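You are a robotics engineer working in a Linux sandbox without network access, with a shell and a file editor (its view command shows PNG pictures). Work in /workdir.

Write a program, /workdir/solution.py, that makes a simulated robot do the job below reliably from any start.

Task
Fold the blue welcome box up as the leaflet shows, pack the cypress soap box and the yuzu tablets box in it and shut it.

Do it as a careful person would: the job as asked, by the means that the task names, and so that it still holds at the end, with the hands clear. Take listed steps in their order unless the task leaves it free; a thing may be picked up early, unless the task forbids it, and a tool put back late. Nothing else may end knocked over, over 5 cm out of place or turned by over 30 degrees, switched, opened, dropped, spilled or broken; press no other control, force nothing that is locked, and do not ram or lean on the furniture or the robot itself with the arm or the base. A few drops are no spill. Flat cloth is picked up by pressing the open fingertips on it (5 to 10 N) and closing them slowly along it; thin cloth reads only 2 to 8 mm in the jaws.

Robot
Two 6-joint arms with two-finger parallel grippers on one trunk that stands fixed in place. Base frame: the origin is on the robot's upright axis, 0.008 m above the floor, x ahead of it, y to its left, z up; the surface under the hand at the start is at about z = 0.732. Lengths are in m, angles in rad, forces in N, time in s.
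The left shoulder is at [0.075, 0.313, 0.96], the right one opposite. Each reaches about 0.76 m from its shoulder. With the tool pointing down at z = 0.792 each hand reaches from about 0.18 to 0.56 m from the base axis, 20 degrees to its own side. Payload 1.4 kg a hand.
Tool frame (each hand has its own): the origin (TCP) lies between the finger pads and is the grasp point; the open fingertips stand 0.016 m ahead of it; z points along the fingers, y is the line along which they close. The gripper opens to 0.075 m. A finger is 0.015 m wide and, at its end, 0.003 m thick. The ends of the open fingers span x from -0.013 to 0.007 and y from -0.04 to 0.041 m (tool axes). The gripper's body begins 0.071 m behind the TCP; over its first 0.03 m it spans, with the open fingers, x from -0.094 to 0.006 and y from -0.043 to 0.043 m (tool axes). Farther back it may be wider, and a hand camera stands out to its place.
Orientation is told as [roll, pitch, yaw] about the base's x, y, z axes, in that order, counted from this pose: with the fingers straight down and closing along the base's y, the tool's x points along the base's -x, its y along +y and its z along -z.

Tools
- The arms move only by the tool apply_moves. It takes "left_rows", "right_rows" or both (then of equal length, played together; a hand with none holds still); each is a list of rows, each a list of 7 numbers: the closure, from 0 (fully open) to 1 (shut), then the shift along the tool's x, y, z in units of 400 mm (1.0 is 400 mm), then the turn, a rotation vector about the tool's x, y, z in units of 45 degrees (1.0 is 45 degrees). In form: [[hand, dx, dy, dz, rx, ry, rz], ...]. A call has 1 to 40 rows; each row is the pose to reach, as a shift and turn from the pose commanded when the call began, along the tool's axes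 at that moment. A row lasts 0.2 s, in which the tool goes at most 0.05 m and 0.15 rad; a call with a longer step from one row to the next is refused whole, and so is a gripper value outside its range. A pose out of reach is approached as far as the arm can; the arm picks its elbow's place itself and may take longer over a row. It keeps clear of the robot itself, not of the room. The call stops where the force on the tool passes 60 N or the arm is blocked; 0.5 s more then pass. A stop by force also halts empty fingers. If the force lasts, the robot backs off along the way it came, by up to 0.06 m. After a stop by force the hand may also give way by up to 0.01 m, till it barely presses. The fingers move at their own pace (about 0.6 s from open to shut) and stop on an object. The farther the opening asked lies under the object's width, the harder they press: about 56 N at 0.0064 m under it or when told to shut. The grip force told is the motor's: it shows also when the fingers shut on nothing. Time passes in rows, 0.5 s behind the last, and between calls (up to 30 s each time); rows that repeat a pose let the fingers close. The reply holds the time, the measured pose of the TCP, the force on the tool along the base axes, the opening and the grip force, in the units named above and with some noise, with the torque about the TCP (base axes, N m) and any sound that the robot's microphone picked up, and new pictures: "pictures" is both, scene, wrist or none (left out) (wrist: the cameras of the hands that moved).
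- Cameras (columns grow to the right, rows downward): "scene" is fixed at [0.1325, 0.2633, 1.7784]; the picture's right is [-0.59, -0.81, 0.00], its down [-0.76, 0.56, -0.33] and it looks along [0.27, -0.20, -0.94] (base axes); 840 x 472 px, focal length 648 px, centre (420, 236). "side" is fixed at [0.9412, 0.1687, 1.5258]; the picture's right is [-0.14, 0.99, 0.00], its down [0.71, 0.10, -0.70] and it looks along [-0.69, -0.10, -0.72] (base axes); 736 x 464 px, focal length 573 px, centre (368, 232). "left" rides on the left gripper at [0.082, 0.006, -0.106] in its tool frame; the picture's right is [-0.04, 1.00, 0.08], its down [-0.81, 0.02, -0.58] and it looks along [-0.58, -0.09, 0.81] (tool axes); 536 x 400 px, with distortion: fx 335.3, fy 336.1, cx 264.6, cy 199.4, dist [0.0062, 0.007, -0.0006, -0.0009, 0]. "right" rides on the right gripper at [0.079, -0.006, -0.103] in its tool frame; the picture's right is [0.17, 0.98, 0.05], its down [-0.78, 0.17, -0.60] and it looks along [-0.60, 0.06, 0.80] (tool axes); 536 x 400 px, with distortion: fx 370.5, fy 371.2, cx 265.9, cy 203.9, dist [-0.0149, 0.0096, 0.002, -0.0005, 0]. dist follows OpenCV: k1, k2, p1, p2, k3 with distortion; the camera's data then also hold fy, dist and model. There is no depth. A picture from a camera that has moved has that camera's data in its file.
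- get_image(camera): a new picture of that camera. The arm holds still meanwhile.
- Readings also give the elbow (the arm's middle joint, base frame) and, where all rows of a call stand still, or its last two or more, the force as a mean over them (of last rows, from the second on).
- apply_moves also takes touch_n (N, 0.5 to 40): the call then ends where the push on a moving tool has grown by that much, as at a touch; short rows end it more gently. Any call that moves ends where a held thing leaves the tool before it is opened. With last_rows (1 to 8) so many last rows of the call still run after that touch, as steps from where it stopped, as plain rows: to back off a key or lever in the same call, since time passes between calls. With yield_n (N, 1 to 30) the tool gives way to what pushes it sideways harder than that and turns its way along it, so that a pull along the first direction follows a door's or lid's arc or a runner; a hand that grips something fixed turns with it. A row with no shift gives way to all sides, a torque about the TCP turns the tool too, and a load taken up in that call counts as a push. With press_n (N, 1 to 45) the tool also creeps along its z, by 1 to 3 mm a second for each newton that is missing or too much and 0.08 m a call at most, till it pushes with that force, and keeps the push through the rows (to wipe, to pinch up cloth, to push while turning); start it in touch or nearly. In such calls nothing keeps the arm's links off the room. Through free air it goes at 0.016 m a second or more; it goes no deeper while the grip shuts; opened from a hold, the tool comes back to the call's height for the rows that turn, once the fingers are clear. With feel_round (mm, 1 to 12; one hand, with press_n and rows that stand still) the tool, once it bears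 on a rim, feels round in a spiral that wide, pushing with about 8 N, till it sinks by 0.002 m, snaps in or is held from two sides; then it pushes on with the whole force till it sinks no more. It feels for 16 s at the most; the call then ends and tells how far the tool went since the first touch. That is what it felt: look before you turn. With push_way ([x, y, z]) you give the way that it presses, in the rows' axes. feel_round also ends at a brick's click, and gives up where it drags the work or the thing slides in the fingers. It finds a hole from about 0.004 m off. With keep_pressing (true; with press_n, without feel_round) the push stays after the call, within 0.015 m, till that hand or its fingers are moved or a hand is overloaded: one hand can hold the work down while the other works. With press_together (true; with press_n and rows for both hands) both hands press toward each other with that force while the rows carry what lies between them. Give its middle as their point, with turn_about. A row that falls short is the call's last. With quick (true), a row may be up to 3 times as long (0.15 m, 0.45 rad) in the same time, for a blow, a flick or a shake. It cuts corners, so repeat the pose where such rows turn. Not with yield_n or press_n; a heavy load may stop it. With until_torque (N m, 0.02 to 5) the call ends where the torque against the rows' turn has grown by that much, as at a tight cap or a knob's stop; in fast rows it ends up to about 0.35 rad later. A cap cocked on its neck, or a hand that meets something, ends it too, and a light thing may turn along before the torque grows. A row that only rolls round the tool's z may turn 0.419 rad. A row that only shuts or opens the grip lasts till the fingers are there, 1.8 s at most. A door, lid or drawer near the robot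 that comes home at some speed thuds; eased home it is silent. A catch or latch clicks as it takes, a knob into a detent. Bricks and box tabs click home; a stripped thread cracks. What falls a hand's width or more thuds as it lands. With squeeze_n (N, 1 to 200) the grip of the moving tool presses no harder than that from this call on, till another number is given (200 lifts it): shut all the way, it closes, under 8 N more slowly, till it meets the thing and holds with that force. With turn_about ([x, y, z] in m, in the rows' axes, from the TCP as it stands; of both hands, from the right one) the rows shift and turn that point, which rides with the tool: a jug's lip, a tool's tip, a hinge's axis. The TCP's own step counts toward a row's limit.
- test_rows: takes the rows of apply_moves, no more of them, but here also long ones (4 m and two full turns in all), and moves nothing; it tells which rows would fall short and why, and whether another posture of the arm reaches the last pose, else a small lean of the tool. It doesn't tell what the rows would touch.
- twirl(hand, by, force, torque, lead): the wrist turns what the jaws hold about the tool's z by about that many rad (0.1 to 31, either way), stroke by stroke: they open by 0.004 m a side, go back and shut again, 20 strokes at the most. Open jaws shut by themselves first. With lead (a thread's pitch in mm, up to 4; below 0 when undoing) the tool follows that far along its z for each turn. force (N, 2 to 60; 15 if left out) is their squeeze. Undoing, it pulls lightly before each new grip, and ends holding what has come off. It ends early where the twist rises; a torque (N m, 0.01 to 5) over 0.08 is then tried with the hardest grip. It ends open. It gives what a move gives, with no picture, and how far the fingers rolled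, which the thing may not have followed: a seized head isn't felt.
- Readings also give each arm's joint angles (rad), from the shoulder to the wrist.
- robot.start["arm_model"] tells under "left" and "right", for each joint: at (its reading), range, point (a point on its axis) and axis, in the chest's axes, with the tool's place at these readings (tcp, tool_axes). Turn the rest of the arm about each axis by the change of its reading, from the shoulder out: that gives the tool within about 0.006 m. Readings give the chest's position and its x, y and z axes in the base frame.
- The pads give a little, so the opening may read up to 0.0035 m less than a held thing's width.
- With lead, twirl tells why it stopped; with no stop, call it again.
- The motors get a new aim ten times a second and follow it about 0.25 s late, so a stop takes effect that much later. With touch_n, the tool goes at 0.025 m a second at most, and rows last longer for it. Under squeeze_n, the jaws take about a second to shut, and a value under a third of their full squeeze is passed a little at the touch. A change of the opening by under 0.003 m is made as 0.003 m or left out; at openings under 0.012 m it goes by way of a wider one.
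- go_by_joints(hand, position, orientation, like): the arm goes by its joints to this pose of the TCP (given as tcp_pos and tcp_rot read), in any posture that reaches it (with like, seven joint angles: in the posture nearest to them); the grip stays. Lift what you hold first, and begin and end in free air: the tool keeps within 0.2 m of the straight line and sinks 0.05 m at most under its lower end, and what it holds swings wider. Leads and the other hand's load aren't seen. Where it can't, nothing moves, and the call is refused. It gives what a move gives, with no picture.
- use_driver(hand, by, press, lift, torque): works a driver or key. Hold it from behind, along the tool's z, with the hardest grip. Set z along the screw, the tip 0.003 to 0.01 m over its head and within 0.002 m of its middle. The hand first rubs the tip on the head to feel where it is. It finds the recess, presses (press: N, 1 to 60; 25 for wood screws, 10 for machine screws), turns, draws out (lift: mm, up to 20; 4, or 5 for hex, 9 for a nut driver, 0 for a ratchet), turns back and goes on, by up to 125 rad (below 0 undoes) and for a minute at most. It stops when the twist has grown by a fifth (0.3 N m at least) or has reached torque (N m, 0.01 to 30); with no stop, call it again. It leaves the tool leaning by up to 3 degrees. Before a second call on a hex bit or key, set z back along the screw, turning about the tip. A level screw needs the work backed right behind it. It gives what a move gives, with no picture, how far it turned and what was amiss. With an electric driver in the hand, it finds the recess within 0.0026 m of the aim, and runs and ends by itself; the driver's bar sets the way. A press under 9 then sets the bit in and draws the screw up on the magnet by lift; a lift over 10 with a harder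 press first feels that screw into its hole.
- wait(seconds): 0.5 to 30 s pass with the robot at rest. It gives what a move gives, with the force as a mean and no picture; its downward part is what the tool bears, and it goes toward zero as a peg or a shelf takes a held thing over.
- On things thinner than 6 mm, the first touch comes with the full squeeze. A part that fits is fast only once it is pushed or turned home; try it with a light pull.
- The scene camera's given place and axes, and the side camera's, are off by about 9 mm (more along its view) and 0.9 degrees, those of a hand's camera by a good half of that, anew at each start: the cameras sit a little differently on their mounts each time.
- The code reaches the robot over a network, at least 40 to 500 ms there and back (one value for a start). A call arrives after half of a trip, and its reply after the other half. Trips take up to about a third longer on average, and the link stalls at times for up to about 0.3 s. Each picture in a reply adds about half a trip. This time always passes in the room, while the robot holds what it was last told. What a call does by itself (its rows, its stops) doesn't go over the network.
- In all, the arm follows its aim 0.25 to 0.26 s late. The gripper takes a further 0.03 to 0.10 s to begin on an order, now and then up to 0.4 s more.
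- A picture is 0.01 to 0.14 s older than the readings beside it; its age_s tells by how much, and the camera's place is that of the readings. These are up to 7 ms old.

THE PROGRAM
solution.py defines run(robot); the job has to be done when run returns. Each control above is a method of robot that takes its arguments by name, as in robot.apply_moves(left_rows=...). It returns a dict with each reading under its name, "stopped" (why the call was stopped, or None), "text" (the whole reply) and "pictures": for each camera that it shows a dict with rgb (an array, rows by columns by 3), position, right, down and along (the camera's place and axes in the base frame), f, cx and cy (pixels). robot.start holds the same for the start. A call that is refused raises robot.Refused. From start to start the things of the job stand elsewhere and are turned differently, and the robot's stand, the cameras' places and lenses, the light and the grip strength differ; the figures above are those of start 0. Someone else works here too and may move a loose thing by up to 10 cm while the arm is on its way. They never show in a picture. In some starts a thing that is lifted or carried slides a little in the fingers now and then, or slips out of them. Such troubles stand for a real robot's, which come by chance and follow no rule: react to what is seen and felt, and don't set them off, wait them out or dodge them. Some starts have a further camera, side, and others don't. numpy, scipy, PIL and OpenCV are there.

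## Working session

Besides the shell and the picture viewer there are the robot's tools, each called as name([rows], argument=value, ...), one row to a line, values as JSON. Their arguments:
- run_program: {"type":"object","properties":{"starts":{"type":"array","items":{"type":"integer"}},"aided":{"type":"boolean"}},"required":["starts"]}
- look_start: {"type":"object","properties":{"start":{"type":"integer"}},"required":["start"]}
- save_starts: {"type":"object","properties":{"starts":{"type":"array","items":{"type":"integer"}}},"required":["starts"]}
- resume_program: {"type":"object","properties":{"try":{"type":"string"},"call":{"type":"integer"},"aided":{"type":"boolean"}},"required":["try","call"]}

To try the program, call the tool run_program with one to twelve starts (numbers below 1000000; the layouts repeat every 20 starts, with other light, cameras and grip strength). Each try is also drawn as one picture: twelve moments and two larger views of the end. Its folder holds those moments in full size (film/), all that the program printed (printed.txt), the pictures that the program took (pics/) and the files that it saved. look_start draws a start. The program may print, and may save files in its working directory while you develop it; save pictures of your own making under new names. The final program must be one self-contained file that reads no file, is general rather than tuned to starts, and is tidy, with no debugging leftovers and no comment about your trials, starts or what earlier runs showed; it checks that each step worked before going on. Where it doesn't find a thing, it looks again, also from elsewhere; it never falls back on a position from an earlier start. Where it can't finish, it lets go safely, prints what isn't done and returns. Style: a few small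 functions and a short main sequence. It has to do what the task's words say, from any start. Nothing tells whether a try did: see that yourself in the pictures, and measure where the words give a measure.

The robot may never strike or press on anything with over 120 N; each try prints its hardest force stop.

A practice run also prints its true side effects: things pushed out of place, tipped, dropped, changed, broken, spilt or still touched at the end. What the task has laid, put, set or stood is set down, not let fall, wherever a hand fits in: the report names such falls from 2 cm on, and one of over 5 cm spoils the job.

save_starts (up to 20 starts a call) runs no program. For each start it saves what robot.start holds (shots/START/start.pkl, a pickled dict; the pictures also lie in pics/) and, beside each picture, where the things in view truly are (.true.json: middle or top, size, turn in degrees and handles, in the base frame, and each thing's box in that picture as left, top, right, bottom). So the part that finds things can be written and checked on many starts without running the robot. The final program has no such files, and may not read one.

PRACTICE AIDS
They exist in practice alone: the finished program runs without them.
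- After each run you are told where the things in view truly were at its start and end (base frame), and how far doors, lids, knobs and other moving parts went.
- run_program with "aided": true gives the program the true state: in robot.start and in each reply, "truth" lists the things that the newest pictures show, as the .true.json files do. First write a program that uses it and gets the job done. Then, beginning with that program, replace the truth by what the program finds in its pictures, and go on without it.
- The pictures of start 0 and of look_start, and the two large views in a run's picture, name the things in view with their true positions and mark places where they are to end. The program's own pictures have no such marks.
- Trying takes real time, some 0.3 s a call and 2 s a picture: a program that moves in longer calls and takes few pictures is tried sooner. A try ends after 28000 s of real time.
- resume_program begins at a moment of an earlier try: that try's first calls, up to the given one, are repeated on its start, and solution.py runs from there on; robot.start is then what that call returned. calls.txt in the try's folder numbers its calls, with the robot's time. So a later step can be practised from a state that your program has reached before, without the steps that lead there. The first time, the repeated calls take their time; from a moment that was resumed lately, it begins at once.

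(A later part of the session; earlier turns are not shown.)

resume_program(try="071_start37", call=423, aided=true)

```text
start 37: the program ran to its end; ended at 1031 s after 30 calls; force stops 0; side effects: none; picture: runs/072_start37/film.png
truly, at the start (base frame, m): blue welcome box middle [0.319, -0.067, 0.743], turned -101.0 degrees; cypress soap box middle [0.576, -0.334, 0.75], turned 0.0 degrees; blue welcome box inside top [0.323, -0.068, 0.744], turned -101.0 degrees; yuzu tablets box middle [0.492, 0.277, 0.75], turned 167.0 degrees; blue welcome box left wall top middle [0.347, 0.085, 0.743], turned to -0.0 degrees (shut 90.0, open 0.0); blue welcome box left outer wall middle [0.341, 0.054, 0.743], turned to -0.0 degrees (shut 90.0, open 0.0); blue welcome box left inner wall middle [0.353, 0.116, 0.743], turned to -0.0 degrees (shut 90.0, open 0.0); blue welcome box left front ear middle [0.262, 0.058, 0.743], turned to -0.0 degrees (shut 90.0, open 0.0); blue welcome box left back ear middle [0.417, 0.029, 0.743], turned to 0.0 degrees (shut 90.0, open 0.0); blue welcome box front wall middle [0.24, -0.052, 0.743], turned to 0.0 degrees (shut 90.0, open 0.0); blue welcome box back wall middle [0.398, -0.081, 0.743], turned to -0.0 degrees (shut 90.0, open 0.0); blue welcome box left lid wing middle [0.495, 0.005, 0.743], turned to 0.0 degrees (shut 90.0, open 0.0); blue welcome box lid middle [0.476, -0.096, 0.743], turned to -0.0 degrees (shut 90.0, open 0.0); blue welcome box right front ear middle [0.221, -0.163, 0.743], turned to -0.0 degrees (shut 90.0, open 0.0); blue welcome box right outer wall middle [0.297, -0.187, 0.743], turned to -0.0 degrees (shut 90.0, open 0.0); blue welcome box right back ear middle [0.376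, -0.192, 0.743], turned to 0.0 degrees (shut 90.0, open 0.0)
truly, at the end (base frame, m): blue welcome box middle [0.397, 0.022, 0.743], turned -92.0 degrees; cypress soap box middle [0.408, 0.025, 0.753], turned 88.0 degrees; blue welcome box inside top [0.401, 0.022, 0.744], turned -92.0 degrees; yuzu tablets box middle [0.403, 0.02, 0.771], turned 88.0 degrees; blue welcome box left wall top middle [0.4, 0.112, 0.8], turned to 92.3 degrees (shut 90.0, open 0.0); blue welcome box left front ear middle [0.371, 0.113, 0.77], turned to 89.4 degrees (shut 90.0, open 0.0); blue welcome box left outer wall middle [0.4, 0.115, 0.772], turned to 89.5 degrees (shut 90.0, open 0.0); blue welcome box left lid wing middle [0.401, 0.103, 0.777], turned to 91.7 degrees (shut 90.0, open 0.0); blue welcome box left inner wall middle [0.4, 0.108, 0.772], turned to 86.9 degrees (shut 90.0, open 0.0); blue welcome box right wall top middle [0.394, -0.068, 0.8], turned to 92.8 degrees (shut 90.0, open 0.0); blue welcome box left back ear middle [0.429, 0.111, 0.77], turned to 89.5 degrees (shut 90.0, open 0.0); blue welcome box right outer wall middle [0.394, -0.072, 0.772], turned to 89.5 degrees (shut 90.0, open 0.0); blue welcome box right inner wall middle [0.394, -0.064, 0.772], turned to 86.4 degrees (shut 90.0, open 0.0); blue welcome box right lid wing middle [0.395, -0.06, 0.777], turned to 90.7 degrees (shut 90.0, open 0.0); blue welcome box right back ear middle [0.422, -0.069, 0.77], turned to 89.5 degrees (shut 90.0, open 0.0); blue welcome box front wall middle [0.345, 0.024, 0.771], turned to 89.3 degrees (shut 90.0, open 0.0)
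truly, parts that move: blue welcome box left wall top turns from 90 (shut) to 0 (open) degrees: -0 at the start, -0 to 99.6 on the way, 92.3 at the end; blue welcome box left outer wall turns from 90 (shut) to 0 (open) degrees: -0 at the start, -0 to 90.4 on the way, 89.5 at the end; blue welcome box left inner wall turns from 90 (shut) to 0 (open) degrees: -0 at the start, -0 to 110.9 on the way, 86.9 at the end; blue welcome box left front ear turns from 90 (shut) to 0 (open) degrees: -0 at the start, -3.9 to 157.4 on the way, 89.4 at the end; blue welcome box left back ear turns from 90 (shut) to 0 (open) degrees: 0 at the start, -5.6 to 148.5 on the way, 89.5 at the end; blue welcome box front wall turns from 90 (shut) to 0 (open) degrees: 0 at the start, 0 to 138.5 on the way, 89.3 at the end; blue welcome box back wall turns from 90 (shut) to 0 (open) degrees: -0 at the start, -0 to 139.6 on the way, 91.1 at the end; blue welcome box left lid wing turns from 90 (shut) to 0 (open) degrees: 0 at the start, 0 to 158.5 on the way, 91.7 at the end
STOP 1245 s
```

```bash
cd /workdir && cat runs/072_start37/trace.txt | cut -c1-260; cat runs/072_start37/printed.txt | tail -5
```

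```text
0 423 close_lid right
1 424 grip_front+3 || l -50,47,46 e2,-1,2 -0.5 -1.2 0.0
1 425 grip_front+4 || l -51,47,45 e1,-1,1 w3 -0.5 -1.2 0.0
1 426 grip_front+5 || l -51,46,45 e2,-2,1 w3 -0.5 -1.2 0.0
1 427 grip_front+9 || l -51,48,42 e2,0,-2 w3 -0.5 -1.2 0.0
0 429   look 387,17,0 e1,0,0 front90-1 back90+1 lfe89+5 lbe89-2 lw92-1 lo90-0 lt92-13 li87-6 rfe89-8 rbe89-8 rw91-2 ro90+0 rt93-1 ri86+3
1 430 fold_tuck+6 || r 56,31,181 e0,1,0 -0.5 -1.2 0.0
1 431 fold_tuck+7 || r 56,31,182 e0,1,1 -0.5 -1.2 0.1
1 432 fold_tuck+8 || r 56,31,182 e0,1,1 w2 -1.6 -1.2 30.9
1 433 fold_tuck+9 back=87 lid=-7 tuck=91|box 4,3,1| r 55,30,161 e1,0,2 w2 -6.8 90.9 30.7
1 434 fold_tuck+10 back=90 lid=0 tuck=58|box 3,2,1| r 37,30,171 e1,0,0 w2 0.2 58.0 31.7
1 435 fold_tuck+11 tuck=51|box 3,2,1| r 32,30,228 e1,0,3 0.2 51.3 0.1
1 436 close_lid+11 |box 3,2,1| r 65,20,202 e1,1,3 0.2 51.3 0.1
1 437 close_lid+12 back=91 lid=10 tuck=95|box 3,2,1| r 26,23,150 e-5,4,0 10.5 95.0 0.8
1 438 follow+4 lid=21 tuck=101|box 3,2,1| r 11,23,136 e-9,4,-7 21.2 101.4 0.6
1 439 follow+4 lid=29 tuck=107|box 3,2,1| r 3,24,124 e-9,5,-7 28.7 106.9 1.0
1 440 follow+4 lid=33 tuck=110|box 3,2,1| r -1,23,119 e-7,4,-1 32.7 110.4 1.2
1 441 free_front+2 |box 3,3,1| l -50,47,45 e5,0,1 w3 32.9 110.7 1.4
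1 442 free_front+3 |box 6,4,1| l -106,227,175 e-1,2,0 34.0 110.3 2.2
1 443 follow+4 lid=46|box 11,5,1| r -6,22,105 e-3,3,-6 45.5 109.0 3.5
1 444 follow+4 lid=56 tuck=108|box 12,6,1| r -13,22,93 e-2,3,-7 56.0 107.8 2.8
1 445 follow+4 lid=62 tuck=105|box 12,6,1| r -18,22,86 e-1,3,-5 61.9 105.3 0.8
1 446 follow+4 lid=67|box 13,6,1| r -21,21,78 e0,2,-4 67.3 104.3 0.7
1 447 follow+4 lid=70 tuck=104|box 13,7,1| r -22,20,75 e0,1,-1 69.7 103.5 0.6
1 448 close_lid+16 lid=72|box 5,9,-1| r -42,19,79 e0,0,-1 71.7 102.1 0.4
1 449 close_lid+17 lid=92 tuck=88|box 4,6,-1| r -47,21,59 e-1,2,-6 91.5 88.0 0.1
1 450 close_lid+18 |box 4,6,-1| r -47,21,58 e-1,2,-7 91.5 88.0 0.1
1 451 close_lid+19 |box 4,6,-1| r -46,21,76 e0,2,-4 91.5 88.0 0.0
1 452 close_lid+20 |box 4,6,-1| r -47,21,161 e-1,2,-4 91.5 88.0 0.1
1 453 park+2 |box 4,6,-1| l -105,225,175 e0,0,0 r -103,226,176 e2,1,1 91.5 88.0 0.0
0 453   c 11,3,90 z3 t0 y 6,-2,90 z21 t0
0 453 STOP
STOP 1245 s
```

```bash
cd /workdir && cat src/a_geo.py src/b_box.py src/e_rig.py
```

```text
"""Folds the mailer box, packs the two small boxes in it and shuts it.

Lengths are in mm, angles in degrees, forces in N; poses are 4x4 matrices. The box frame lies on the table under the
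middle of the box's floor, with x toward the lid. Moves are written for the left hand and mirrored for the right.
"""
import re
from collections import namedtuple
from contextlib import suppress
from itertools import product

import cv2
import numpy as np
from scipy.ndimage import uniform_filter1d
from scipy.spatial.transform import Rotation

inv, norm = np.linalg.inv, np.linalg.norm
HANDS = ('left', 'right')
SIDE = {'left': 1, 'right': -1}
OTHER = {'left': 'right', 'right': 'left'}
DOWN = np.diag([-1., 1., -1.])


def turn(axis, deg):
    x, y, z = axis
    k = np.array([[0, -z, y], [z, 0, -x], [-y, x, 0]], float)
    a = np.radians(deg)
    return np.eye(3) + np.sin(a) * k + (1 - np.cos(a)) * k @ k


def rx(deg):
    return turn((1, 0, 0), deg)


def ry(deg):
    return turn((0, 1, 0), deg)


def rz(deg):
    return turn((0, 0, 1), deg)


def from_vec(v):
    n = norm(v)
    return turn(np.asarray(v) / n, n) if n > 1e-12 else np.eye(3)


def to_vec(r):
    return Rotation.from_matrix(r).as_rotvec(degrees=True)


def pose(r=np.eye(3), p=(0, 0, 0)):
    m = np.eye(4)
    m[:3, :3], m[:3, 3] = r, p
    return m


def nudge(v):
    """The pose for a shift v[:3] and a rotation vector v[3:]."""
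    return pose(from_vec(v[3:6]), v[:3])


def about(point, axis, deg):
    r = turn(axis, deg)
    return pose(r, point - r @ point)


def carry(m, points):
    return np.asarray(points, float) @ m[:3, :3].T + m[:3, 3]


def between(a, b, s):
    return pose(a[:3, :3] @ from_vec(s * to_vec(a[:3, :3].T @ b[:3, :3])), a[:3, 3] * (1 - s) + b[:3, 3] * s)


def gap(a, b):
    """The distance and the angle between two poses."""
    return norm(a[:3, 3] - b[:3, 3]), norm(to_vec(a[:3, :3].T @ b[:3, :3]))


def read_pose(reply, hand):
    r = Rotation.from_euler('xyz', reply[hand + '_tcp_rot']).as_matrix()
    return pose(r @ DOWN, 1000 * np.array(reply[hand + '_tcp_pos']))


def camera_pose(pic):
    r = Rotation.from_matrix(np.stack([pic['right'], pic['down'], pic['along']], 1)).as_matrix()
    return pose(r, 1000 * np.array(pic['position']))


def project(pic, cam, points):
    p = (np.asarray(points, float) - cam[:3, 3]) @ cam[:3, :3]
    z = np.maximum(p[..., 2], 1.)
    x, y = p[..., 0] / z, p[..., 1] / z
    k1, k2, p1, p2 = pic.get('dist', np.zeros(5))[:4]
    r = np.minimum(x * x + y * y, 2.)
    f, near = 1 + k1 * r + k2 * r * r, r < 2
    x, y = (x * f + near * (2 * p1 * x * y + p2 * (r + 2 * x * x)),
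            y * f + near * (p1 * (r + 2 * y * y) + 2 * p2 * x * y))
    return np.stack([pic['f'] * x + pic['cx'] - .5, pic.get('fy', pic['f']) * y + pic['cy'] - .5], -1)


def sample(image, uv):
    uv = np.clip(uv, -1e4, 1e4).astype(np.float32)
    return cv2.remap(image, uv[..., 0], uv[..., 1], cv2.INTER_LINEAR)


def solve(residuals, sigma, tolerance, x):
    """Robust least squares with a prior of zero +- sigma: the parameters and their information matrix."""
    prior = np.diag(np.power(sigma, -2.))
    for _ in range(3):
        r = residuals(x)
        j = np.stack([(residuals(x + .01 * e) - r) / .01 for e in np.eye(len(x))], 1)
        weighted = j.T / (1 + (r / tolerance) ** 2)
        information = weighted @ j + prior
        x = x - np.linalg.solve(information, weighted @ r + prior @ x)
    return x, information


# ---------------------------------------------------------------- the box's shape

CARD = 3.


def cut_blank():
    """name: (parent, a point on the crease, the crease's axis, outline) for each panel of the flat blank."""
    def both(half):
        return half + [(x, -y) for x, y in half[::-1]]

    tuck = [(209, 77.3), (238, 77.3), (246.5, 76), (254.5, 70.8), (259.6, 62.7), (260.9, 54)]
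    ear = [(54.8, 90), (54.8, 134.7), (57.8, 137.7), (91.7, 137.7), (106, 113.2), (107.9, 90)]
    wing = [(111.2, 82.2), (117.6, 99.8), (128.1, 112.1), (140, 121.9), (155, 131.1), (185.9, 131.1), (202.4, 82.2)]
    panels = {'floor': (None, (0, 1, 0), both([(51.5, 93.2), (-51.5, 93.2)])),
              'front': ('floor', (0, 1, 0), both([(-51.5, 90), (-109.4, 90)])),
              'back': ('floor', (0, -1, 0), both([(51.5, 90), (109.5, 90)])),
              'lid': ('back', (0, -1, 0), both([(109.5, 82.2), (209, 82.2)])),
              'tuck': ('lid', (0, -1, 0), both(tuck))}
    for hand, s in SIDE.items():
        for name, parent, outline in (
                ('front ear', 'front', [(-x, y) for x, y in ear]), ('back ear', 'back', ear), ('wing', 'lid', wing),
                ('outer', 'floor', [(-52.8, 93.2), (-52.8, 151.4), (52.8, 151.4), (52.8, 93.2)]),
                ('top', hand + ' outer', [(-49, 151.4), (-49, 158.1), (49, 158.1), (49, 151.4)]),
                ('inner', hand + ' top', [(-48.8, 158.1), (-46, 214.6), (46, 214.6), (48.8, 158.1)])):
            panels[f'{hand} {name}'] = (parent, (s, 0, 0), [(x, s * y) for x, y in outline])
    return {name: (parent, np.r_[outline[0], 0.], axis, np.c_[outline, np.zeros(len(outline))])
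            for name, (parent, axis, outline) in panels.items()}


PANELS = cut_blank()


def card_surfaces():
    """The planes that bound the panels (plane, blue or not, panel) and points on their rims (point, tangent, panel)."""
    planes, rims = [], []
    for n, (name, (_, _, _, outline)) in enumerate(PANELS.items()):
        creases = [(p, axis) for other, (parent, p, axis, _) in PANELS.items() if name in (other, parent)]
        planes += [(0, 0, s, -CARD / 2, 1, n) for s in (1, -1)]
        for a, b in zip(outline, np.roll(outline, 1, 0)):
            along = (b - a) / norm(b - a)
            out = np.cross(along, (0, 0, 1))
            out *= np.sign(out @ (a - outline.mean(0)))
            planes.append((*out, -out @ a, any(norm(np.cross([a - p, b - p], axis)) < .1 for p, axis in creases), n))
            rims += [(*p[:2], s * CARD / 2, *along, n) for s in (1, -1)
                     for p in np.linspace(a, b, int(norm(b - a) / 5) + 2)[1:-1]]
    planes, rims = np.array(planes), np.array(rims)
    return planes[:, :4], planes[:, 4] > 0, planes[:, 5].astype(int), rims[:, :3], rims[:, 3:6], rims[:, 6].astype(int)


PLANES, PLANE_BLUE, PLANE_PANEL, RIM, RIM_ALONG, RIM_PANEL = card_surfaces()


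def panel_poses(folds):
    """Each panel's pose in the box frame at these angles of the creases."""
    poses = {None: pose(p=(0, 0, CARD / 2))}
    for name, (parent, point, axis, _) in PANELS.items():
        poses[name] = poses[parent] @ about(point, axis, folds[name]) if folds.get(name) else poses[parent]
    return {name: poses[name] for name in PANELS}


def outlines(place, folds):
    return [carry(place @ m, PANELS[name][3]) for name, m in panel_poses(folds).items()]


def rim_points(folds, which, ahead=0.):
    m = np.array(list(panel_poses(folds).values()))[RIM_PANEL[which]]
    return np.einsum('nij,nj->ni', m[:, :3, :3], RIM[which] + ahead * RIM_ALONG[which]) + m[:, :3, 3]


def meets_blue(folds, eye, rays):
    """Whether each ray first meets a blue face of the card, and not a brown cut edge or nothing."""
    planes = np.einsum('ni,nij->nj', PLANES, inv(list(panel_poses(folds).values()))[PLANE_PANEL])
    slope = (planes[:, :3] @ rays.T).astype(np.float32) + 1e-9
    depth = -(planes @ np.r_[eye, 1]).astype(np.float32)[:, None] / slope
    nearest, blue = np.full(len(rays), np.inf), np.zeros(len(rays), bool)
    for n in range(len(PANELS)):
        own = PLANE_PANEL == n
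        entries = np.where(slope[own] < 0, depth[own], 0)
        entry = entries.max(0)
        hit = entry < np.minimum(nearest, np.where(slope[own] > 0, depth[own], np.inf).min(0))
        nearest[hit], blue[hit] = entry[hit], PLANE_BLUE[own][entries[:, hit].argmax(0)]
    return blue


# ---------------------------------------------------------------- moving and looking

def at(x, y, z, yaw=-90., out=0., back=0., lean=0., swing=0., width=0., spot=(0, 0, 0), push=(0, 0, 0)):
    """A waypoint: the pose that puts a spot near the tip (tool axes) at x, y, z, and the effort (opening and push).

    The hand leans toward its own side by out, toward the robot by back and toward its camera by lean; swing turns the
    leaning hand about the upright."""
    tip = pose(rz(swing) @ ry(-back) @ rx(-out) @ rz(yaw) @ ry(-lean) @ DOWN, (x, y, z)) @ pose(p=np.negative(spot))
    return tip, np.r_[width, push].astype(float)


def shifted(way, *shift):
    return pose(p=shift) @ way[0], way[1]


def pushing(way, *push):
    return way[0], np.r_[way[1][0], push]


def opened(way, width):
    return way[0], np.r_[width, way[1][1:]]


def mirrored(hand, m):
    return m if hand == 'left' else MIRROR @ m @ MIRROR


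TABLE = 740.
SHOULDER = np.array([75., 313.])
HOME = pose(p=(380, 0, TABLE))  # where the box is folded
PARK = at(-105, 225, 175, yaw=-60, out=20, width=OPEN)
AWAY = at(-180, 530, 210, yaw=-30, width=OPEN)


class Rig:
    """The robot with its arms and cameras, and the box as it was last seen."""

    def __init__(self, robot):
        self.robot, self.arms = robot, {hand: Arm(robot.start, hand) for hand in HANDS}
        self.scene = camera_pose(robot.start['pictures']['scene'])
        self.frame, self.place, self.folds, self.heard = HOME, HOME, dict.fromkeys(PANELS, 0.), ''
        self.goal = HOME[0, 3]

    def in_place(self, slack=1):
        """Whether the box lies straight ahead, at the distance that is its goal for now."""
        off = self.place[0, 3] - self.goal, self.place[1, 3], gap(self.place, HOME)[1]
        return np.all(np.abs(off) < np.multiply(slack, (12, 20, 4)))

    def own(self, hand, m):
        """A pose as it is written in that hand's waypoints."""
        return mirrored(hand, inv(self.frame) @ m)

    def here(self, hand):
        """The hand's last waypoint, without its push."""
        told = self.arms[hand].told
        return pushing((self.own(hand, told.tip), told.effort), 0, 0, 0)

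    def trail(self, hand):
        """How far the hand has stayed short of its last waypoint."""
        return (self.here(hand)[0] - self.own(hand, self.arms[hand].tip()))[:3, 3]

    def room(self, hand, way):
        return self.arms[hand].room(self.frame @ mirrored(hand, way[0]))

    def plan(self, ways, step):
        """Rows, each for all hands that move, on straight lines through the waypoints."""
        rows = [{hand: self.arms[hand].told for hand in ways}]
        for i in range(max(map(len, ways.values()))):
            was, goals = rows[-1], {}
            for hand, way in ways.items():
                tip, (width, x, y, z) = way[min(i, len(way) - 1)]
                goals[hand] = self.frame @ mirrored(hand, tip), np.r_[width, self.frame[:3, :3] @ (x, SIDE[hand] * y, z)]
            count = 1 + int(max(max(*np.divide(gap(was[hand].tip, tip), (step, 7)), norm((effort - was[hand].effort)[1:]) / 6)
                                for hand, (tip, effort) in goals.items()))
            for s in np.arange(1, count + 1) / count:
                rows.append({hand: self.arms[hand].row(between(was[hand].tip, tip, s),
                                                       was[hand].effort * (1 - s) + effort * s, rows[-1][hand].q)
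                             for hand, (tip, effort) in goals.items()})
        return rows[1:]

    def bridge(self, rows):
        """The rows with more of them between those that lie too far apart for the robot."""
        out = [{hand: self.arms[hand].told for hand in rows[0]}]
        for row in rows:
            was = out[-1]
            count = 1 + int(max(max(np.divide(gap(was[hand].tool, r.tool), (45, 7.8))) for hand, r in row.items()))
            for s in np.arange(1, count + 1) / count:
                angles = {hand: was[hand].q * (1 - s) + r.q * s for hand, r in row.items()}
                out.append({hand: row[hand]._replace(q=q, tool=self.arms[hand].forward(q)[0]) for hand, q in angles.items()})
        return out[1:]

    def go(self, hand, way, other=None, step=35., hold=0, **options):
        """Moves a hand, and with it the other one, through waypoints and holds the last for so many rows."""
        rows = self.plan({h: w if isinstance(w, list) else [w] for h, w in ((hand, way), (OTHER[hand], other)) if w}, step)
        rows += rows[-1:] * hold
        while rows:
            rows, options = self.play(self.bridge(rows), options), {}

    def play(self, rows, options):
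        """Sends one call's worth of rows and gives those that remain."""
        told = {hand: arm.told for hand, arm in self.arms.items()}
        reply = self.robot.apply_moves(**{hand + '_rows': [self.arms[hand].encode(row[hand]) for row in rows[:40]]
                                          for hand in rows[0]}, **options)
        text, steps = reply['text'], [{**told, **row} for row in [told, *rows]]
        ended = re.search(r'(?:in |\()row (\d+)', text)
        done = int(ended.group(1)) if ended else min(40, len(rows))
        self.heard += ' '.join(re.findall(r'heard.*', text))
        for hand, arm in self.arms.items():
            arm.read(reply)
            arm.told = steps[done][hand]
            short = re.search(hand + r' hand out of reach.*?short by ([\d.]+) m and ([\d.]+) rad', text)
            if reply['stopped']:
                arm.settle(arm.told.effort[0])
            elif short:
                arm.fall_short(steps[done - 1][hand], np.array(short.groups(), float) * (1000, 57.3))
        if reply['stopped'] and 'left the tool' in text:
            return steps[done + 1:] or steps[-1:]
        if reply['stopped'] or ended and any(gap(self.arms[h].told.tip, row.tip)[0] > 15 for h, row in rows[-1].items()):
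            raise Trouble(f"a move has ended early ({reply['stopped'] or 'out of reach'})")
        return [] if ended else rows[40:]

    def park(self, way=PARK):
        self.frame = HOME
        self.go('left', way, way, hold=1, squeeze_n=200)
        for hand, arm in self.arms.items():
            if np.greater(gap(arm.told.tip, arm.tip()), (9, 4)).any():
                arm.settle(OPEN)
                self.go(hand, way, hold=1)

    def retreat(self):
        """Lowers a small box that is still held, lets go and lifts both hands off the work."""
        self.frame, ways = HOME, []
        for hand, arm in self.arms.items():
            if arm.width > arm.told.effort[0] + 35:
                self.go(hand, shifted(self.here(hand), 0, 0, 5 - self.here(hand)[0][2, 3]), step=10)
            slack = self.own(hand, arm.tip()), np.r_[min(OPEN, arm.width + 10), 0, 0, 0]
            ways.append([slack] * 4 + [shifted(slack, 0, 0, max(0, 130 - slack[0][2, 3]))])
        self.go('left', *ways, squeeze_n=200)
        self.park()

    def view(self, camera):
        pic = self.robot.get_image(camera=camera)['pictures'][camera]
        return View(pic, self.scene if camera == 'scene' else self.arms[camera].camera(pic))

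    def look(self, *choices, hands=HANDS):
        """Sees where the box is and how it is folded, and makes its frame that of the next moves."""
        views = [self.view(camera) for camera in ('scene', *hands)]
        self.place, self.folds, count = track_box(views, self.place, self.folds, choices)
        self.frame = self.place
        if count < 80:
            raise Trouble('the box is not to be seen')


def angles(name, low, high, step=3):
    return [{name: deg} for deg in range(low, high + 1, step)]


def find_blank(rig):
    """Finds the flat blank in the scene camera, and that camera's true pose over it."""
    for way in (AWAY, shifted(AWAY, 150, -100, 50), PARK):
        rig.park(way)
        view = rig.view('scene')
        place, score = search_box(view, pose(p=(340, 0, TABLE)), {}, 280, range(-70, 71, 2))
        fit = score > .55 and fit_camera(view, place, [1])
        if fit:
            rig.place, rig.scene = place, place @ fit[0]
            return
    raise Trouble('the flat box is not to be seen')


SURVEY = [(-90, 10, 0, 150), (-90, -20, 20, 90), (-60, 0, -15, 150), (-30, 25, 0, 90), (0, 0, 10, 150), (0, 45, -15, 150),
          (0, -20, -15, 90), (40, 25, 20, 90), (45, 55, -10, 150), (80, 55, 20, 100), (80, 20, 0, 150), (80, 25, 30, 150)]


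def survey(rig, hand):
    """Pictures of the blank from a hand's camera at each of SURVEY's yaws, leans and heights."""
    arm, pic, sightings = rig.arms[hand], rig.view(hand).pic, []
    eye = pose(p=(0, 0, -TIP)) @ arm.bracket(pic)

    def in_view(way):
        uv = project(pic, inv(rig.place) @ HOME @ mirrored(hand, way[0]) @ eye, RIM) / pic['rgb'].shape[1::-1]
        return np.all((uv > .04) & (uv < (.96, .75)), 1).sum()

    for yaw, out, back, z in SURVEY:
        ways = [at(x - HOME[0, 3], y, z, yaw, out, back, width=OPEN)
                for x in range(240, 450, 40) for y in range(-120, 330, 40) if np.hypot(x, y) < 450]
        way = next((w for w in sorted(ways, key=in_view, reverse=True) if rig.room(hand, w) > 8), None)
        if way:
            rig.go(hand, way, hold=2)
            pic = rig.view(hand).pic
            sightings.append((arm.q + arm.bend(arm.q), arm.bracket(pic), pic))
    rig.go(hand, [at(-60, 250, 190, yaw=20, width=OPEN), AWAY])
    return sightings


def calibrate(rig):
    """Finds the blank and measures both arms' errors against it."""
    for _ in range(3):
        find_blank(rig)
        fits = {hand: arm.calibrate(survey(rig, hand), rig.place) for hand, arm in rig.arms.items()}
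        now = track_box([rig.view('scene')], rig.place, {}, [])[0]
        if all(fits.values()) and gap(now, rig.place)[0] < 2:
            break
    else:
        raise Trouble('the arms could not be measured against the box')
    for hand, arm in rig.arms.items():
        arm.offsets, arm.base, arm.mount = fits[hand]
    tip = HOME @ at(-60, 0, 50)[0]
    read = [arm.row(mirrored(hand, tip), np.zeros(4), arm.q).tool[:2, 3] for hand, arm in rig.arms.items()]
    centred = pose(p=(*np.mean(read, 0) - tip[:2, 3], 0))
    rig.place, rig.scene = centred @ rig.place, centred @ rig.scene
    for arm in rig.arms.values():
        arm.base = centred @ arm.base
        arm.told = arm.told._replace(tip=arm.tip())
```

```bash
cd /workdir && cat src/g_fold.py src/z_main.py
```

```text
# ---------------------------------------------------------------- folding the tray

CORNER = (6.5, 0, 0)  # the fingertip's edge on the camera's side
SLANT = dict(out=25, spot=CORNER)
NOTCH = np.array([[(111, 108, 0), (.35, 1, 0)]])  # where a fingertip can push the blank, and the way out from there
FLAP_EDGES = np.array([[(-49, 200, 0), (-1, 0, 0)], [(49, 200, 0), (1, 0, 0)], [(15, 221, 0), (0, 1, 0)]])


def cos(deg):
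    return np.cos(np.radians(deg))


def sin(deg):
    return np.sin(np.radians(deg))


def on(panel, folds, *point):
    """Where a point of a panel lies at these folds, and the panel's normal."""
    m = panel_poses(folds)[panel]
    return carry(m, point), m[:3, 2]


def attempt(rig, action, *args):
    """Carries an action out and leaves both hands parked; tells whether it ran to its end."""
    try:
        action(rig, *args)
        rig.park()
        return True
    except Trouble:
        rig.retreat()
        return False


def loose_parts(rig):
    """How the walls and the ears may stand now; while the lid is low, the box may as well rest on that."""
    folds = rig.folds
    if folds['back'] < 45:
        return [[{'back': deg, 'floor': tipped * deg} for deg in range(0, 46, 3) for tipped in (0, 1)]]
    walls = [angles(name, int(folds[name]) - 18, 102, 2) for name in ('back', 'front') if folds[name] > 45]
    ears = [angles(name, -48, 0, 6) if folds[name] < 45 else angles(name, 60, 99) for name in folds if 'ear' in name]
    return walls + ears if folds['right outer'] < 20 else []


def crease(rig, name, good, least, action, *args):
    """Repeats an action till the fold stays at a good angle; it has to keep the least one."""
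    for _ in range(4):
        if rig.folds[name] >= good:
            return
        if rig.folds['right outer'] < 20:
            square(rig)
        attempt(rig, action, *args)
        rig.look(*loose_parts(rig), angles(name, int(rig.folds[name]) - 9, 108, 2))
    if rig.folds[name] < least:
        raise Trouble(f'the {name} flap stays at only {rig.folds[name]:.0f} degrees')


def slide(rig, flat):
    """Pushes the box by its edges, with fingertips that are kept a hair above the table, on which they would jam."""
    def edge_point(hand, edge, s, away=0.):
        return carry(rig.own(hand, between(rig.place, goal, s)), edge[0] + away * edge[1])

    def pulled(hand, edge):
        start, outside, end = (edge_point(hand, edge, *step) for step in ((0, 0), (0, 1), (1, 0)))
        return (end - start) @ (outside - start)

    def touch(hand, s, away=0.):
        x, y, z = edge_point(hand, edges[hand], s, away)
        back = np.interp(norm(HOME[:2, 3] + (x, y) - SHOULDER), (349, 650), (-15, 52))
        return at(x, y, z, yaw=0, back=max(3, back), spot=CORNER) if flat else at(x, y, z, back=back, **SLANT)

    def trails():
        return np.array([rig.trail(hand) for hand in HANDS])

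    rig.frame, goal = HOME, pose(p=(rig.goal, 0 if flat else np.clip(rig.place[1, 3], -30, 30), TABLE))
    edges = {hand: min(NOTCH if flat else FLAP_EDGES, key=lambda edge: pulled(hand, edge)) for hand in HANDS}
    length = max(norm(edge_point(hand, edge, 1) - edge_point(hand, edge, 0)) for hand, edge in edges.items())
    rig.go('left', *([shifted(touch(hand, 0, 12), 0, z / 3, z) for z in (80, 12, 0)] for hand in HANDS))
    rig.go('left', *(pushing(touch(hand, 0, 12), 0, 0, -6) for hand in HANDS))
    levels, lifts, end = 1 - trails()[:, 2], -1 - trails()[:, 2], 1 + 6 / length
    for step in [(0, 6)] + [(s, 0) for s in np.linspace(0, end, 2 + int(length / 8))]:
        rig.go('left', *(shifted(touch(hand, *step), 0, 0, lift) for hand, lift in zip(HANDS, lifts)))
        lifts += .8 * (levels - lifts + trails()[:, 2]) + np.maximum(norm(trails()[:, :2], axis=1) - 9, 0) / 4
    rig.go('left', *([shifted(touch(hand, end, 6), 0, z / 3, z) for z in (15, 80)] for hand in HANDS))


def square(rig):
    """Brings the box to where it is to be worked on."""
    flat = rig.folds['back'] < 8
    for _ in range(5):
        if rig.in_place(1 if flat else (1, 2, 1)):
            return
        attempt(rig, slide, flat)
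        rig.look(*loose_parts(rig))
    if not rig.in_place(3):
        raise Trouble('the box does not slide into place')


def hold(rig, hand, way):
    """Presses the box on the table."""
    touch = pushing(way, 0, 0, 0)
    rig.go(hand, [shifted(touch, 0, 50, 110), shifted(touch, 0, 0, 11)])
    rig.go(hand, [touch, way], step=6)


def let_go(rig, hand):
    rig.go(hand, [shifted(rig.here(hand), *shift) for shift in ((0, 0, 0), (0, 0, 15), (0, 50, 110))], step=25)


def flap_hold(drag=0.):
    return at(0, 170, CARD, out=40, width=OPEN, spot=CORNER, push=(drag, 0, -30))


def pry(rig, hand, x, y):
    """Starts a crease: one finger pins the floor at x, y while the other grips the flap's cut edge and levers it up."""
    def way(tilt, z, span=OPEN, force=0.):
        way = at(x, y, z, back=np.sign(x) * tilt, spot=(0, -np.sign(x) * span / 2, 0), push=(0, 0, -force))
        return opened(way, OPEN if span == OPEN else 20)

    level = -np.degrees(CARD / OPEN)
    rig.go(hand, [way(level, 110), way(level, 12)])
    rig.go(hand, [way(level, CARD), way(level, CARD, OPEN, 36)], step=4)
    rig.go(hand, way(level, CARD, 71, 36), hold=4, squeeze_n=22)
    rig.go(hand, [way(tilt, CARD, 71 - tilt ** 2 / 450, 36) for tilt in range(5, 36, 5)], hold=10)
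    rig.go(hand, [way(20, CARD, 69, 30), way(20, CARD, OPEN, 30)], hold=2)
    rig.go(hand, [way(15, CARD), way(15, 40), way(0, 110)], step=15, squeeze_n=200)


def fold_back(rig, hand):
    """Swings the back wall over, with a finger under the lid's wing; the hand is turned away from the leaflet."""
    def way(deg, force=0.):
        reach, drop = np.interp(deg, (40, 70, 90, 130, 170), (148, 145, 145, 132, 130)), np.interp(deg, (90, 130), (15, 0))
        swing = np.interp(deg, (40, 70), (20, 0))
        return at(51.5 + reach * cos(deg), 98, reach * sin(deg) - drop, out=50 - swing / 5, swing=swing,
                  push=(-force * sin(deg), 0, force * cos(deg)))

    hold(rig, OTHER[hand], flap_hold())
    rig.go(hand, [at(*p, out=46, swing=20) for p in ((30, 210, 140), (160, 175, 110), (184, 160, 20), (206, 98, 18), (189, 98, 18))])
    rig.go(hand, [way(deg, 1.5) for deg in range(22, 143, 8)], hold=25)
    rig.go(hand, [way(deg) for deg in range(142, 65, -10)] + [at(120, 210, 140, out=50), PARK])
    let_go(rig, OTHER[hand])


def fold_front(rig, hand):
    """Swings the front wall over, with a finger under its edge."""
    def way(deg, force=0.):
        return at(-54 - 58 * cos(deg), -50, 58 * sin(deg) - np.interp(deg, (15, 45), (12, 9)), **SLANT,
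                  back=np.interp(deg, (30, 90), (18, 0)), push=(force, 0, force * cos(deg) / 2))

    hold(rig, OTHER[hand], flap_hold())
    rig.go(hand, [shifted(way(15), *shift) for shift in ((0, 120, 120), (-6, 0, 50), (-6, 0, 0))])
    rig.go(hand, [way(deg, 3) for deg in range(15, 96, 8)], flap_hold(-3), step=5)
    rig.go(hand, [at(-32, -50, 48, **SLANT, push=(4, 0, 0)), wall_way(-1, 135, 3)], step=5)
    press_home(rig, hand, -1, 149)


def wall_way(s, deg, force=0.):
    """A fingertip on the outside of the back wall (s = 1) or of the front wall."""
    return at(s * (51.5 + 46 * cos(deg) + 3 * sin(deg)), 25 if s > 0 else -50, 1.5 + 46 * sin(deg) - 1.5 * cos(deg), **SLANT,
              push=(-s * force * sin(deg), 0, force * cos(deg)))


def to_wall(s, y=25):
    behind, before = ((20, 215, 150), (150, 200, 120), (150, 130, 45), (150, y, 45)), ((-95, 0, 110), (-95, -50, 45))
    return [at(*p, **SLANT) for p in (behind if s > 0 else before)]


def press_home(rig, hand, s, deg):
    """Presses a wall that leans inward down to that angle till its crease has set, and takes both hands away."""
    force = 4.
    for _ in range(6):
        rig.go(hand, wall_way(s, deg, force), flap_hold(4 * s), step=5, hold=3)
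        force = np.clip(force + np.clip(rig.trail(hand) @ wall_way(s, deg, 1)[1][1:], -7, 7), 0, 34)
    back = [wall_way(s, deg) for deg in range(135, 110 if s > 0 else 70, -10)]
    rig.go(hand, [wall_way(s, 135, 3), *back, *to_wall(s)[::-1], PARK], flap_hold())
    let_go(rig, OTHER[hand])


def press_wall(rig, hand, s):
    hold(rig, OTHER[hand], flap_hold())
    rig.go(hand, to_wall(s))
    rig.go(hand, [wall_way(s, deg, 3) for deg in range(115 if s > 0 else 75, 136, 10)], flap_hold(3 * s))
    press_home(rig, hand, s, 154)


def raise_walls(rig):
    crease(rig, 'back', 13, 9, pry, 'left', 36, 104)
    rig.goal = np.clip(rig.goal + 45, 340, HOME[0, 3])
    crease(rig, 'front', 13, 9, pry, 'right', -38, 45)
    crease(rig, 'back', 60, 50, fold_back, 'left')
    rig.goal = HOME[0, 3]
    crease(rig, 'front', 55, 55, fold_front, 'left')
    crease(rig, 'front', 81, 72, press_wall, 'left', -1)
    crease(rig, 'back', 79, 72, press_wall, 'left', 1)


def fold_ear(rig, hand, wall):
    """Swings an ear in from below, while the other hand's open jaws hold the floor and keep the walls upright."""
    def way(deg, force=0., reach=36.):
        point, normal = on(f'left {wall} ear', {wall: rig.folds[wall], f'left {wall} ear': deg}, s * 68, 90 + reach, -3)
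        return at(*point, yaw=80, out=22, back=np.interp(deg, (0, 150), (25, 30 if s > 0 else -15)),
                  push=force * normal if deg < 90 else (0, -force, 0))

    s, start = 1 if wall == 'back' else -1, min(-35, rig.folds[f'{hand} {wall} ear'] - 28)
    hold(rig, OTHER[hand], at(4, 37, 9, out=35, back=13, width=54, spot=CORNER, push=(0, 0, -34)))
    rig.go(hand, [shifted(way(start), 0, 80, 100), shifted(way(start + 10, 0, 70), 0, 0, 20), way(start)])
    rig.go(hand, [way(deg, 2) for deg in (*range(-15, 136, 15), 152)], hold=20)
    rig.go(hand, [way(deg) for deg in (130, 110, 90, 70)] + [shifted(way(70), 0, 70, 60), PARK])
    let_go(rig, OTHER[hand])


def fold_ears(rig):
    for hand, wall in 2 * list(product(HANDS, ('back', 'front'))):  # the second round is for ears that were knocked back
        crease(rig, f'{hand} {wall} ear', 78, 70, fold_ear, hand, wall)


def grip_front(rig, hand, grip=at(-53, 45, 25, out=30, back=2)):
    """Takes the front wall between the jaws, sets it upright and, if need be, the box straight."""
    wide = opened(shifted(grip, 1.5 - 45 * cos(rig.folds['front']), 0, 0), 30)
    rig.go(hand, [shifted(wide, 0, 50, 90), wide])
    rig.go(hand, opened(wide, 0), hold=3, squeeze_n=30)
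    rig.go(hand, grip)
    if not rig.in_place():
        rig.frame = rig.place = HOME
        rig.go(hand, grip, step=10)
    rig.go(hand, pushing(grip, 0, 0, -10))
    rig.folds['front'] = 90.
    rig.look(hands=[OTHER[hand]])


def free_front(rig, hand):
    wide = opened(shifted(rig.here(hand), -5, 0, 0), 20)
    rig.go(hand, rig.here(hand), hold=2)
    rig.go(hand, [wide] * 3 + [shifted(wide, 0, 20, 70 - wide[0][2, 3]), shifted(wide, -30, 140, 70), PARK], squeeze_n=200)


def lift_way(deg, force=0.):
    """A finger's flank under the edge of the side flap."""
    point, normal = on('left outer', {'left outer': deg}, -30, 214.6, -1.5)
    width = np.interp(deg, (35, 85), (0, 68))
    return at(*point, yaw=0, lean=18, out=min(45, 100 - deg), width=width, spot=(6.5, -5.5 - width / 2, -22),
              push=force * (normal + (deg < 55) * rx(90) @ normal))


def roll_way(deg, width=68.):
    """One fingertip on the inner wall as it turns over the upright outer wall, which stands between the jaws."""
    top = min(88, .85 * deg)
    point, normal = on('left inner', {'left outer': 90, 'left top': top, 'left inner': deg - top}, -30, 196, -2)
    return at(*point, yaw=0, lean=18, out=np.interp(deg, (0, 60), (10, 0)), width=width, spot=(6.5, -width / 2, 0),
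              push=2.5 * normal)


def astride(y, z, width, force=0., out=0.):
    """The jaws astride a side wall, with the outer fingertip at y and z."""
    return at(-28, y, z, yaw=0, lean=18, out=out, width=width, spot=(6.5, width / 2, 0), push=(0, 0, -force))


TO_SIDE = [at(-40, 200, 130, yaw=0), astride(105, 90, 30), astride(105, 12, 30)]


def lift_side(rig, hand):
    """Gets a finger under a side flap, while the other hand lifts the box, and creases the flap."""
    grip = rig.here(OTHER[hand])
    rig.go(hand, [shifted(lift_way(11), 0, 40, z) for z in (80, 0)], shifted(grip, 0, 0, 30))
    rig.go(hand, lift_way(11))
    rig.go(hand, [lift_way(15, 1), lift_way(25, 1)], [grip, pushing(grip, 0, 0, -14)])
    rig.go(hand, [lift_way(deg, 1) for deg in (35, 45, 55, 65, 75)], hold=5)
    rig.go(hand, [lift_way(55), shifted(lift_way(35), 0, 30, 0), shifted(lift_way(35), 0, 30, 70)])


def turn_side_over(rig, hand):
    """Turns a creased side flap up and over, whether it is still straight or has been rolled before."""
    outer = rig.folds[hand + ' outer']
    if rig.folds[hand + ' top'] + rig.folds[hand + ' inner'] < 55:
        rig.go(hand, [shifted(lift_way(15), 0, y, z) for y, z in ((40, 90), (40, 0), (0, 0))])
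        rig.go(hand, [lift_way(deg, 1) for deg in (25, 35, 45, 55, 65, 75, 85, 90)])
        rig.go(hand, [roll_way(deg) for deg in range(15, 91, 15)])
        rig.go(hand, [roll_way(105), roll_way(120)])
        rig.go(hand, [roll_way(deg, width) for deg, width in np.linspace((120, 62), (135, 37), 5)])
    else:
        rig.go(hand, [astride(180, z, OPEN, out=45) for z in (110, 46 * sin(outer))])
        rig.go(hand, [astride(95 + 48 * cos(deg), 47 * sin(deg), OPEN, out=45) for deg in np.linspace(outer, 92, 4)], step=10)
        rig.go(hand, [*[astride(93, 47, 50, out=45)] * 3, astride(93, 47, 50, out=20),
                      roll_way(108, 47), roll_way(122, 43), roll_way(135, 37)], step=6)
    rig.go(hand, [astride(96, 30, 24, 2)] * 3 + [astride(96, 14, 27, 4)], step=6, hold=3)
    if rig.trail(hand)[2] < -10:
        raise Trouble('the inner wall does not go down')


def side_states(hand):
    """How a side flap may stand: rolled, straight or sprung back."""
    sprung = [(outer, *rest) for outer in range(0, 71, 5) for rest in ((0, 0), (35, 5), (55, 18), (55, 60), (30, 62))]
    return [dict(zip((hand + ' outer', hand + ' top', hand + ' inner'), state)) for state in [(90, 90, 90)] + sprung]


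def draw_down(rig, hand):
    """Pinches a rolled side and slides down it, which draws its tab into the slot."""
    rig.go(hand, astride(97, 15, 14), hold=2)
    for squeeze in (9, 13, 18):  # the lightest grip that closes the wall slides best
        if rig.arms[hand].width > 10.5:
            rig.go(hand, opened(astride(96, 15, 12), 0), hold=4, squeeze_n=squeeze)
    for force in (28, 37, 46):
        if 'click' not in rig.heard:
            rig.go(hand, opened(astride(96, 8, 12, force), 0), step=2, hold=8)
    rig.go(hand, opened(astride(96, 10, 12), 0))
    rig.go(hand, [TO_SIDE[-1]] * 2 + TO_SIDE[::-1] + [PARK], squeeze_n=200)


def roll_side(rig, hand):
    """Rolls a side flap over the ears and pinches it."""
    rig.heard = ''
    grip_front(rig, OTHER[hand])
    if rig.folds[hand + ' outer'] < 22:
        lift_side(rig, hand)
    if rig.folds[OTHER[hand] + ' outer'] < 82:  # the ear of a leaning wall stands too high for the roll
        rig.go(hand, to_wall(1, 50) + [at(74, 50, 45, **SLANT)], hold=3)
        rig.go(hand, to_wall(1, 50)[::-1])
    rig.go(hand, PARK)
    rig.look(angles('back', 72, 96), side_states(hand), hands=[hand])
    turn_side_over(rig, hand)
    rig.go(hand, opened(astride(96, 15, 12), 0), hold=8, squeeze_n=50)
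    if not 6 < rig.arms[hand].width < 13:
        raise Trouble('the side wall does not close up')
    draw_down(rig, hand)
    free_front(rig, OTHER[hand])


def seat(rig, hand):
    """Presses a rolled side down, so that its tab clicks home."""
    if 'click' not in rig.heard:
        rig.go(hand, TO_SIDE)
        draw_down(rig, hand)
    top = at(-10, 87, 61, back=15)
    above = [shifted(top, -20, 60, 50), shifted(top, 0, 0, 35), shifted(top, 0, 0, 9)]
    rig.go(hand, above)
    rig.go(hand, pushing(top, 0, 0, -28), step=6, hold=3)
    rig.go(hand, [top, *above[::-1]])


def roll_sides(rig):
    for hand in ('right', 'left'):
        rig.heard, seated = '', rig.folds[hand + ' outer'] > 82
        for _ in range(6):
            if not seated:
                action = seat if rig.folds[hand + ' outer'] > 82 else roll_side
                attempt(rig, action, hand)
                rig.look(side_states(hand))
                seated = action == seat and rig.folds[hand + ' outer'] > 82 and 'click' in rig.heard
        if not seated:
            raise Trouble(f'the tab of the {hand} side has not clicked home')


# ---------------------------------------------------------------- the job

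STEPS = [('finding the box', calibrate), ('making room', make_room), ('raising the front and back walls', raise_walls),
         ('folding the ears in', fold_ears), ('rolling the side walls', roll_sides), ('packing', pack),
         ('shutting the lid', shut)]


def run(robot):
    rig = Rig(robot)
    for n, (_, step) in enumerate(STEPS):
        try:
            step(rig)
        except (Trouble, robot.Refused) as trouble:
            print(f"Stopped, since {trouble}. Not done: {', '.join(name for name, _ in STEPS[n:])}.")
            with suppress(Trouble, robot.Refused):
                rig.retreat()
            return
    print('The box is folded, packed and shut.')
```

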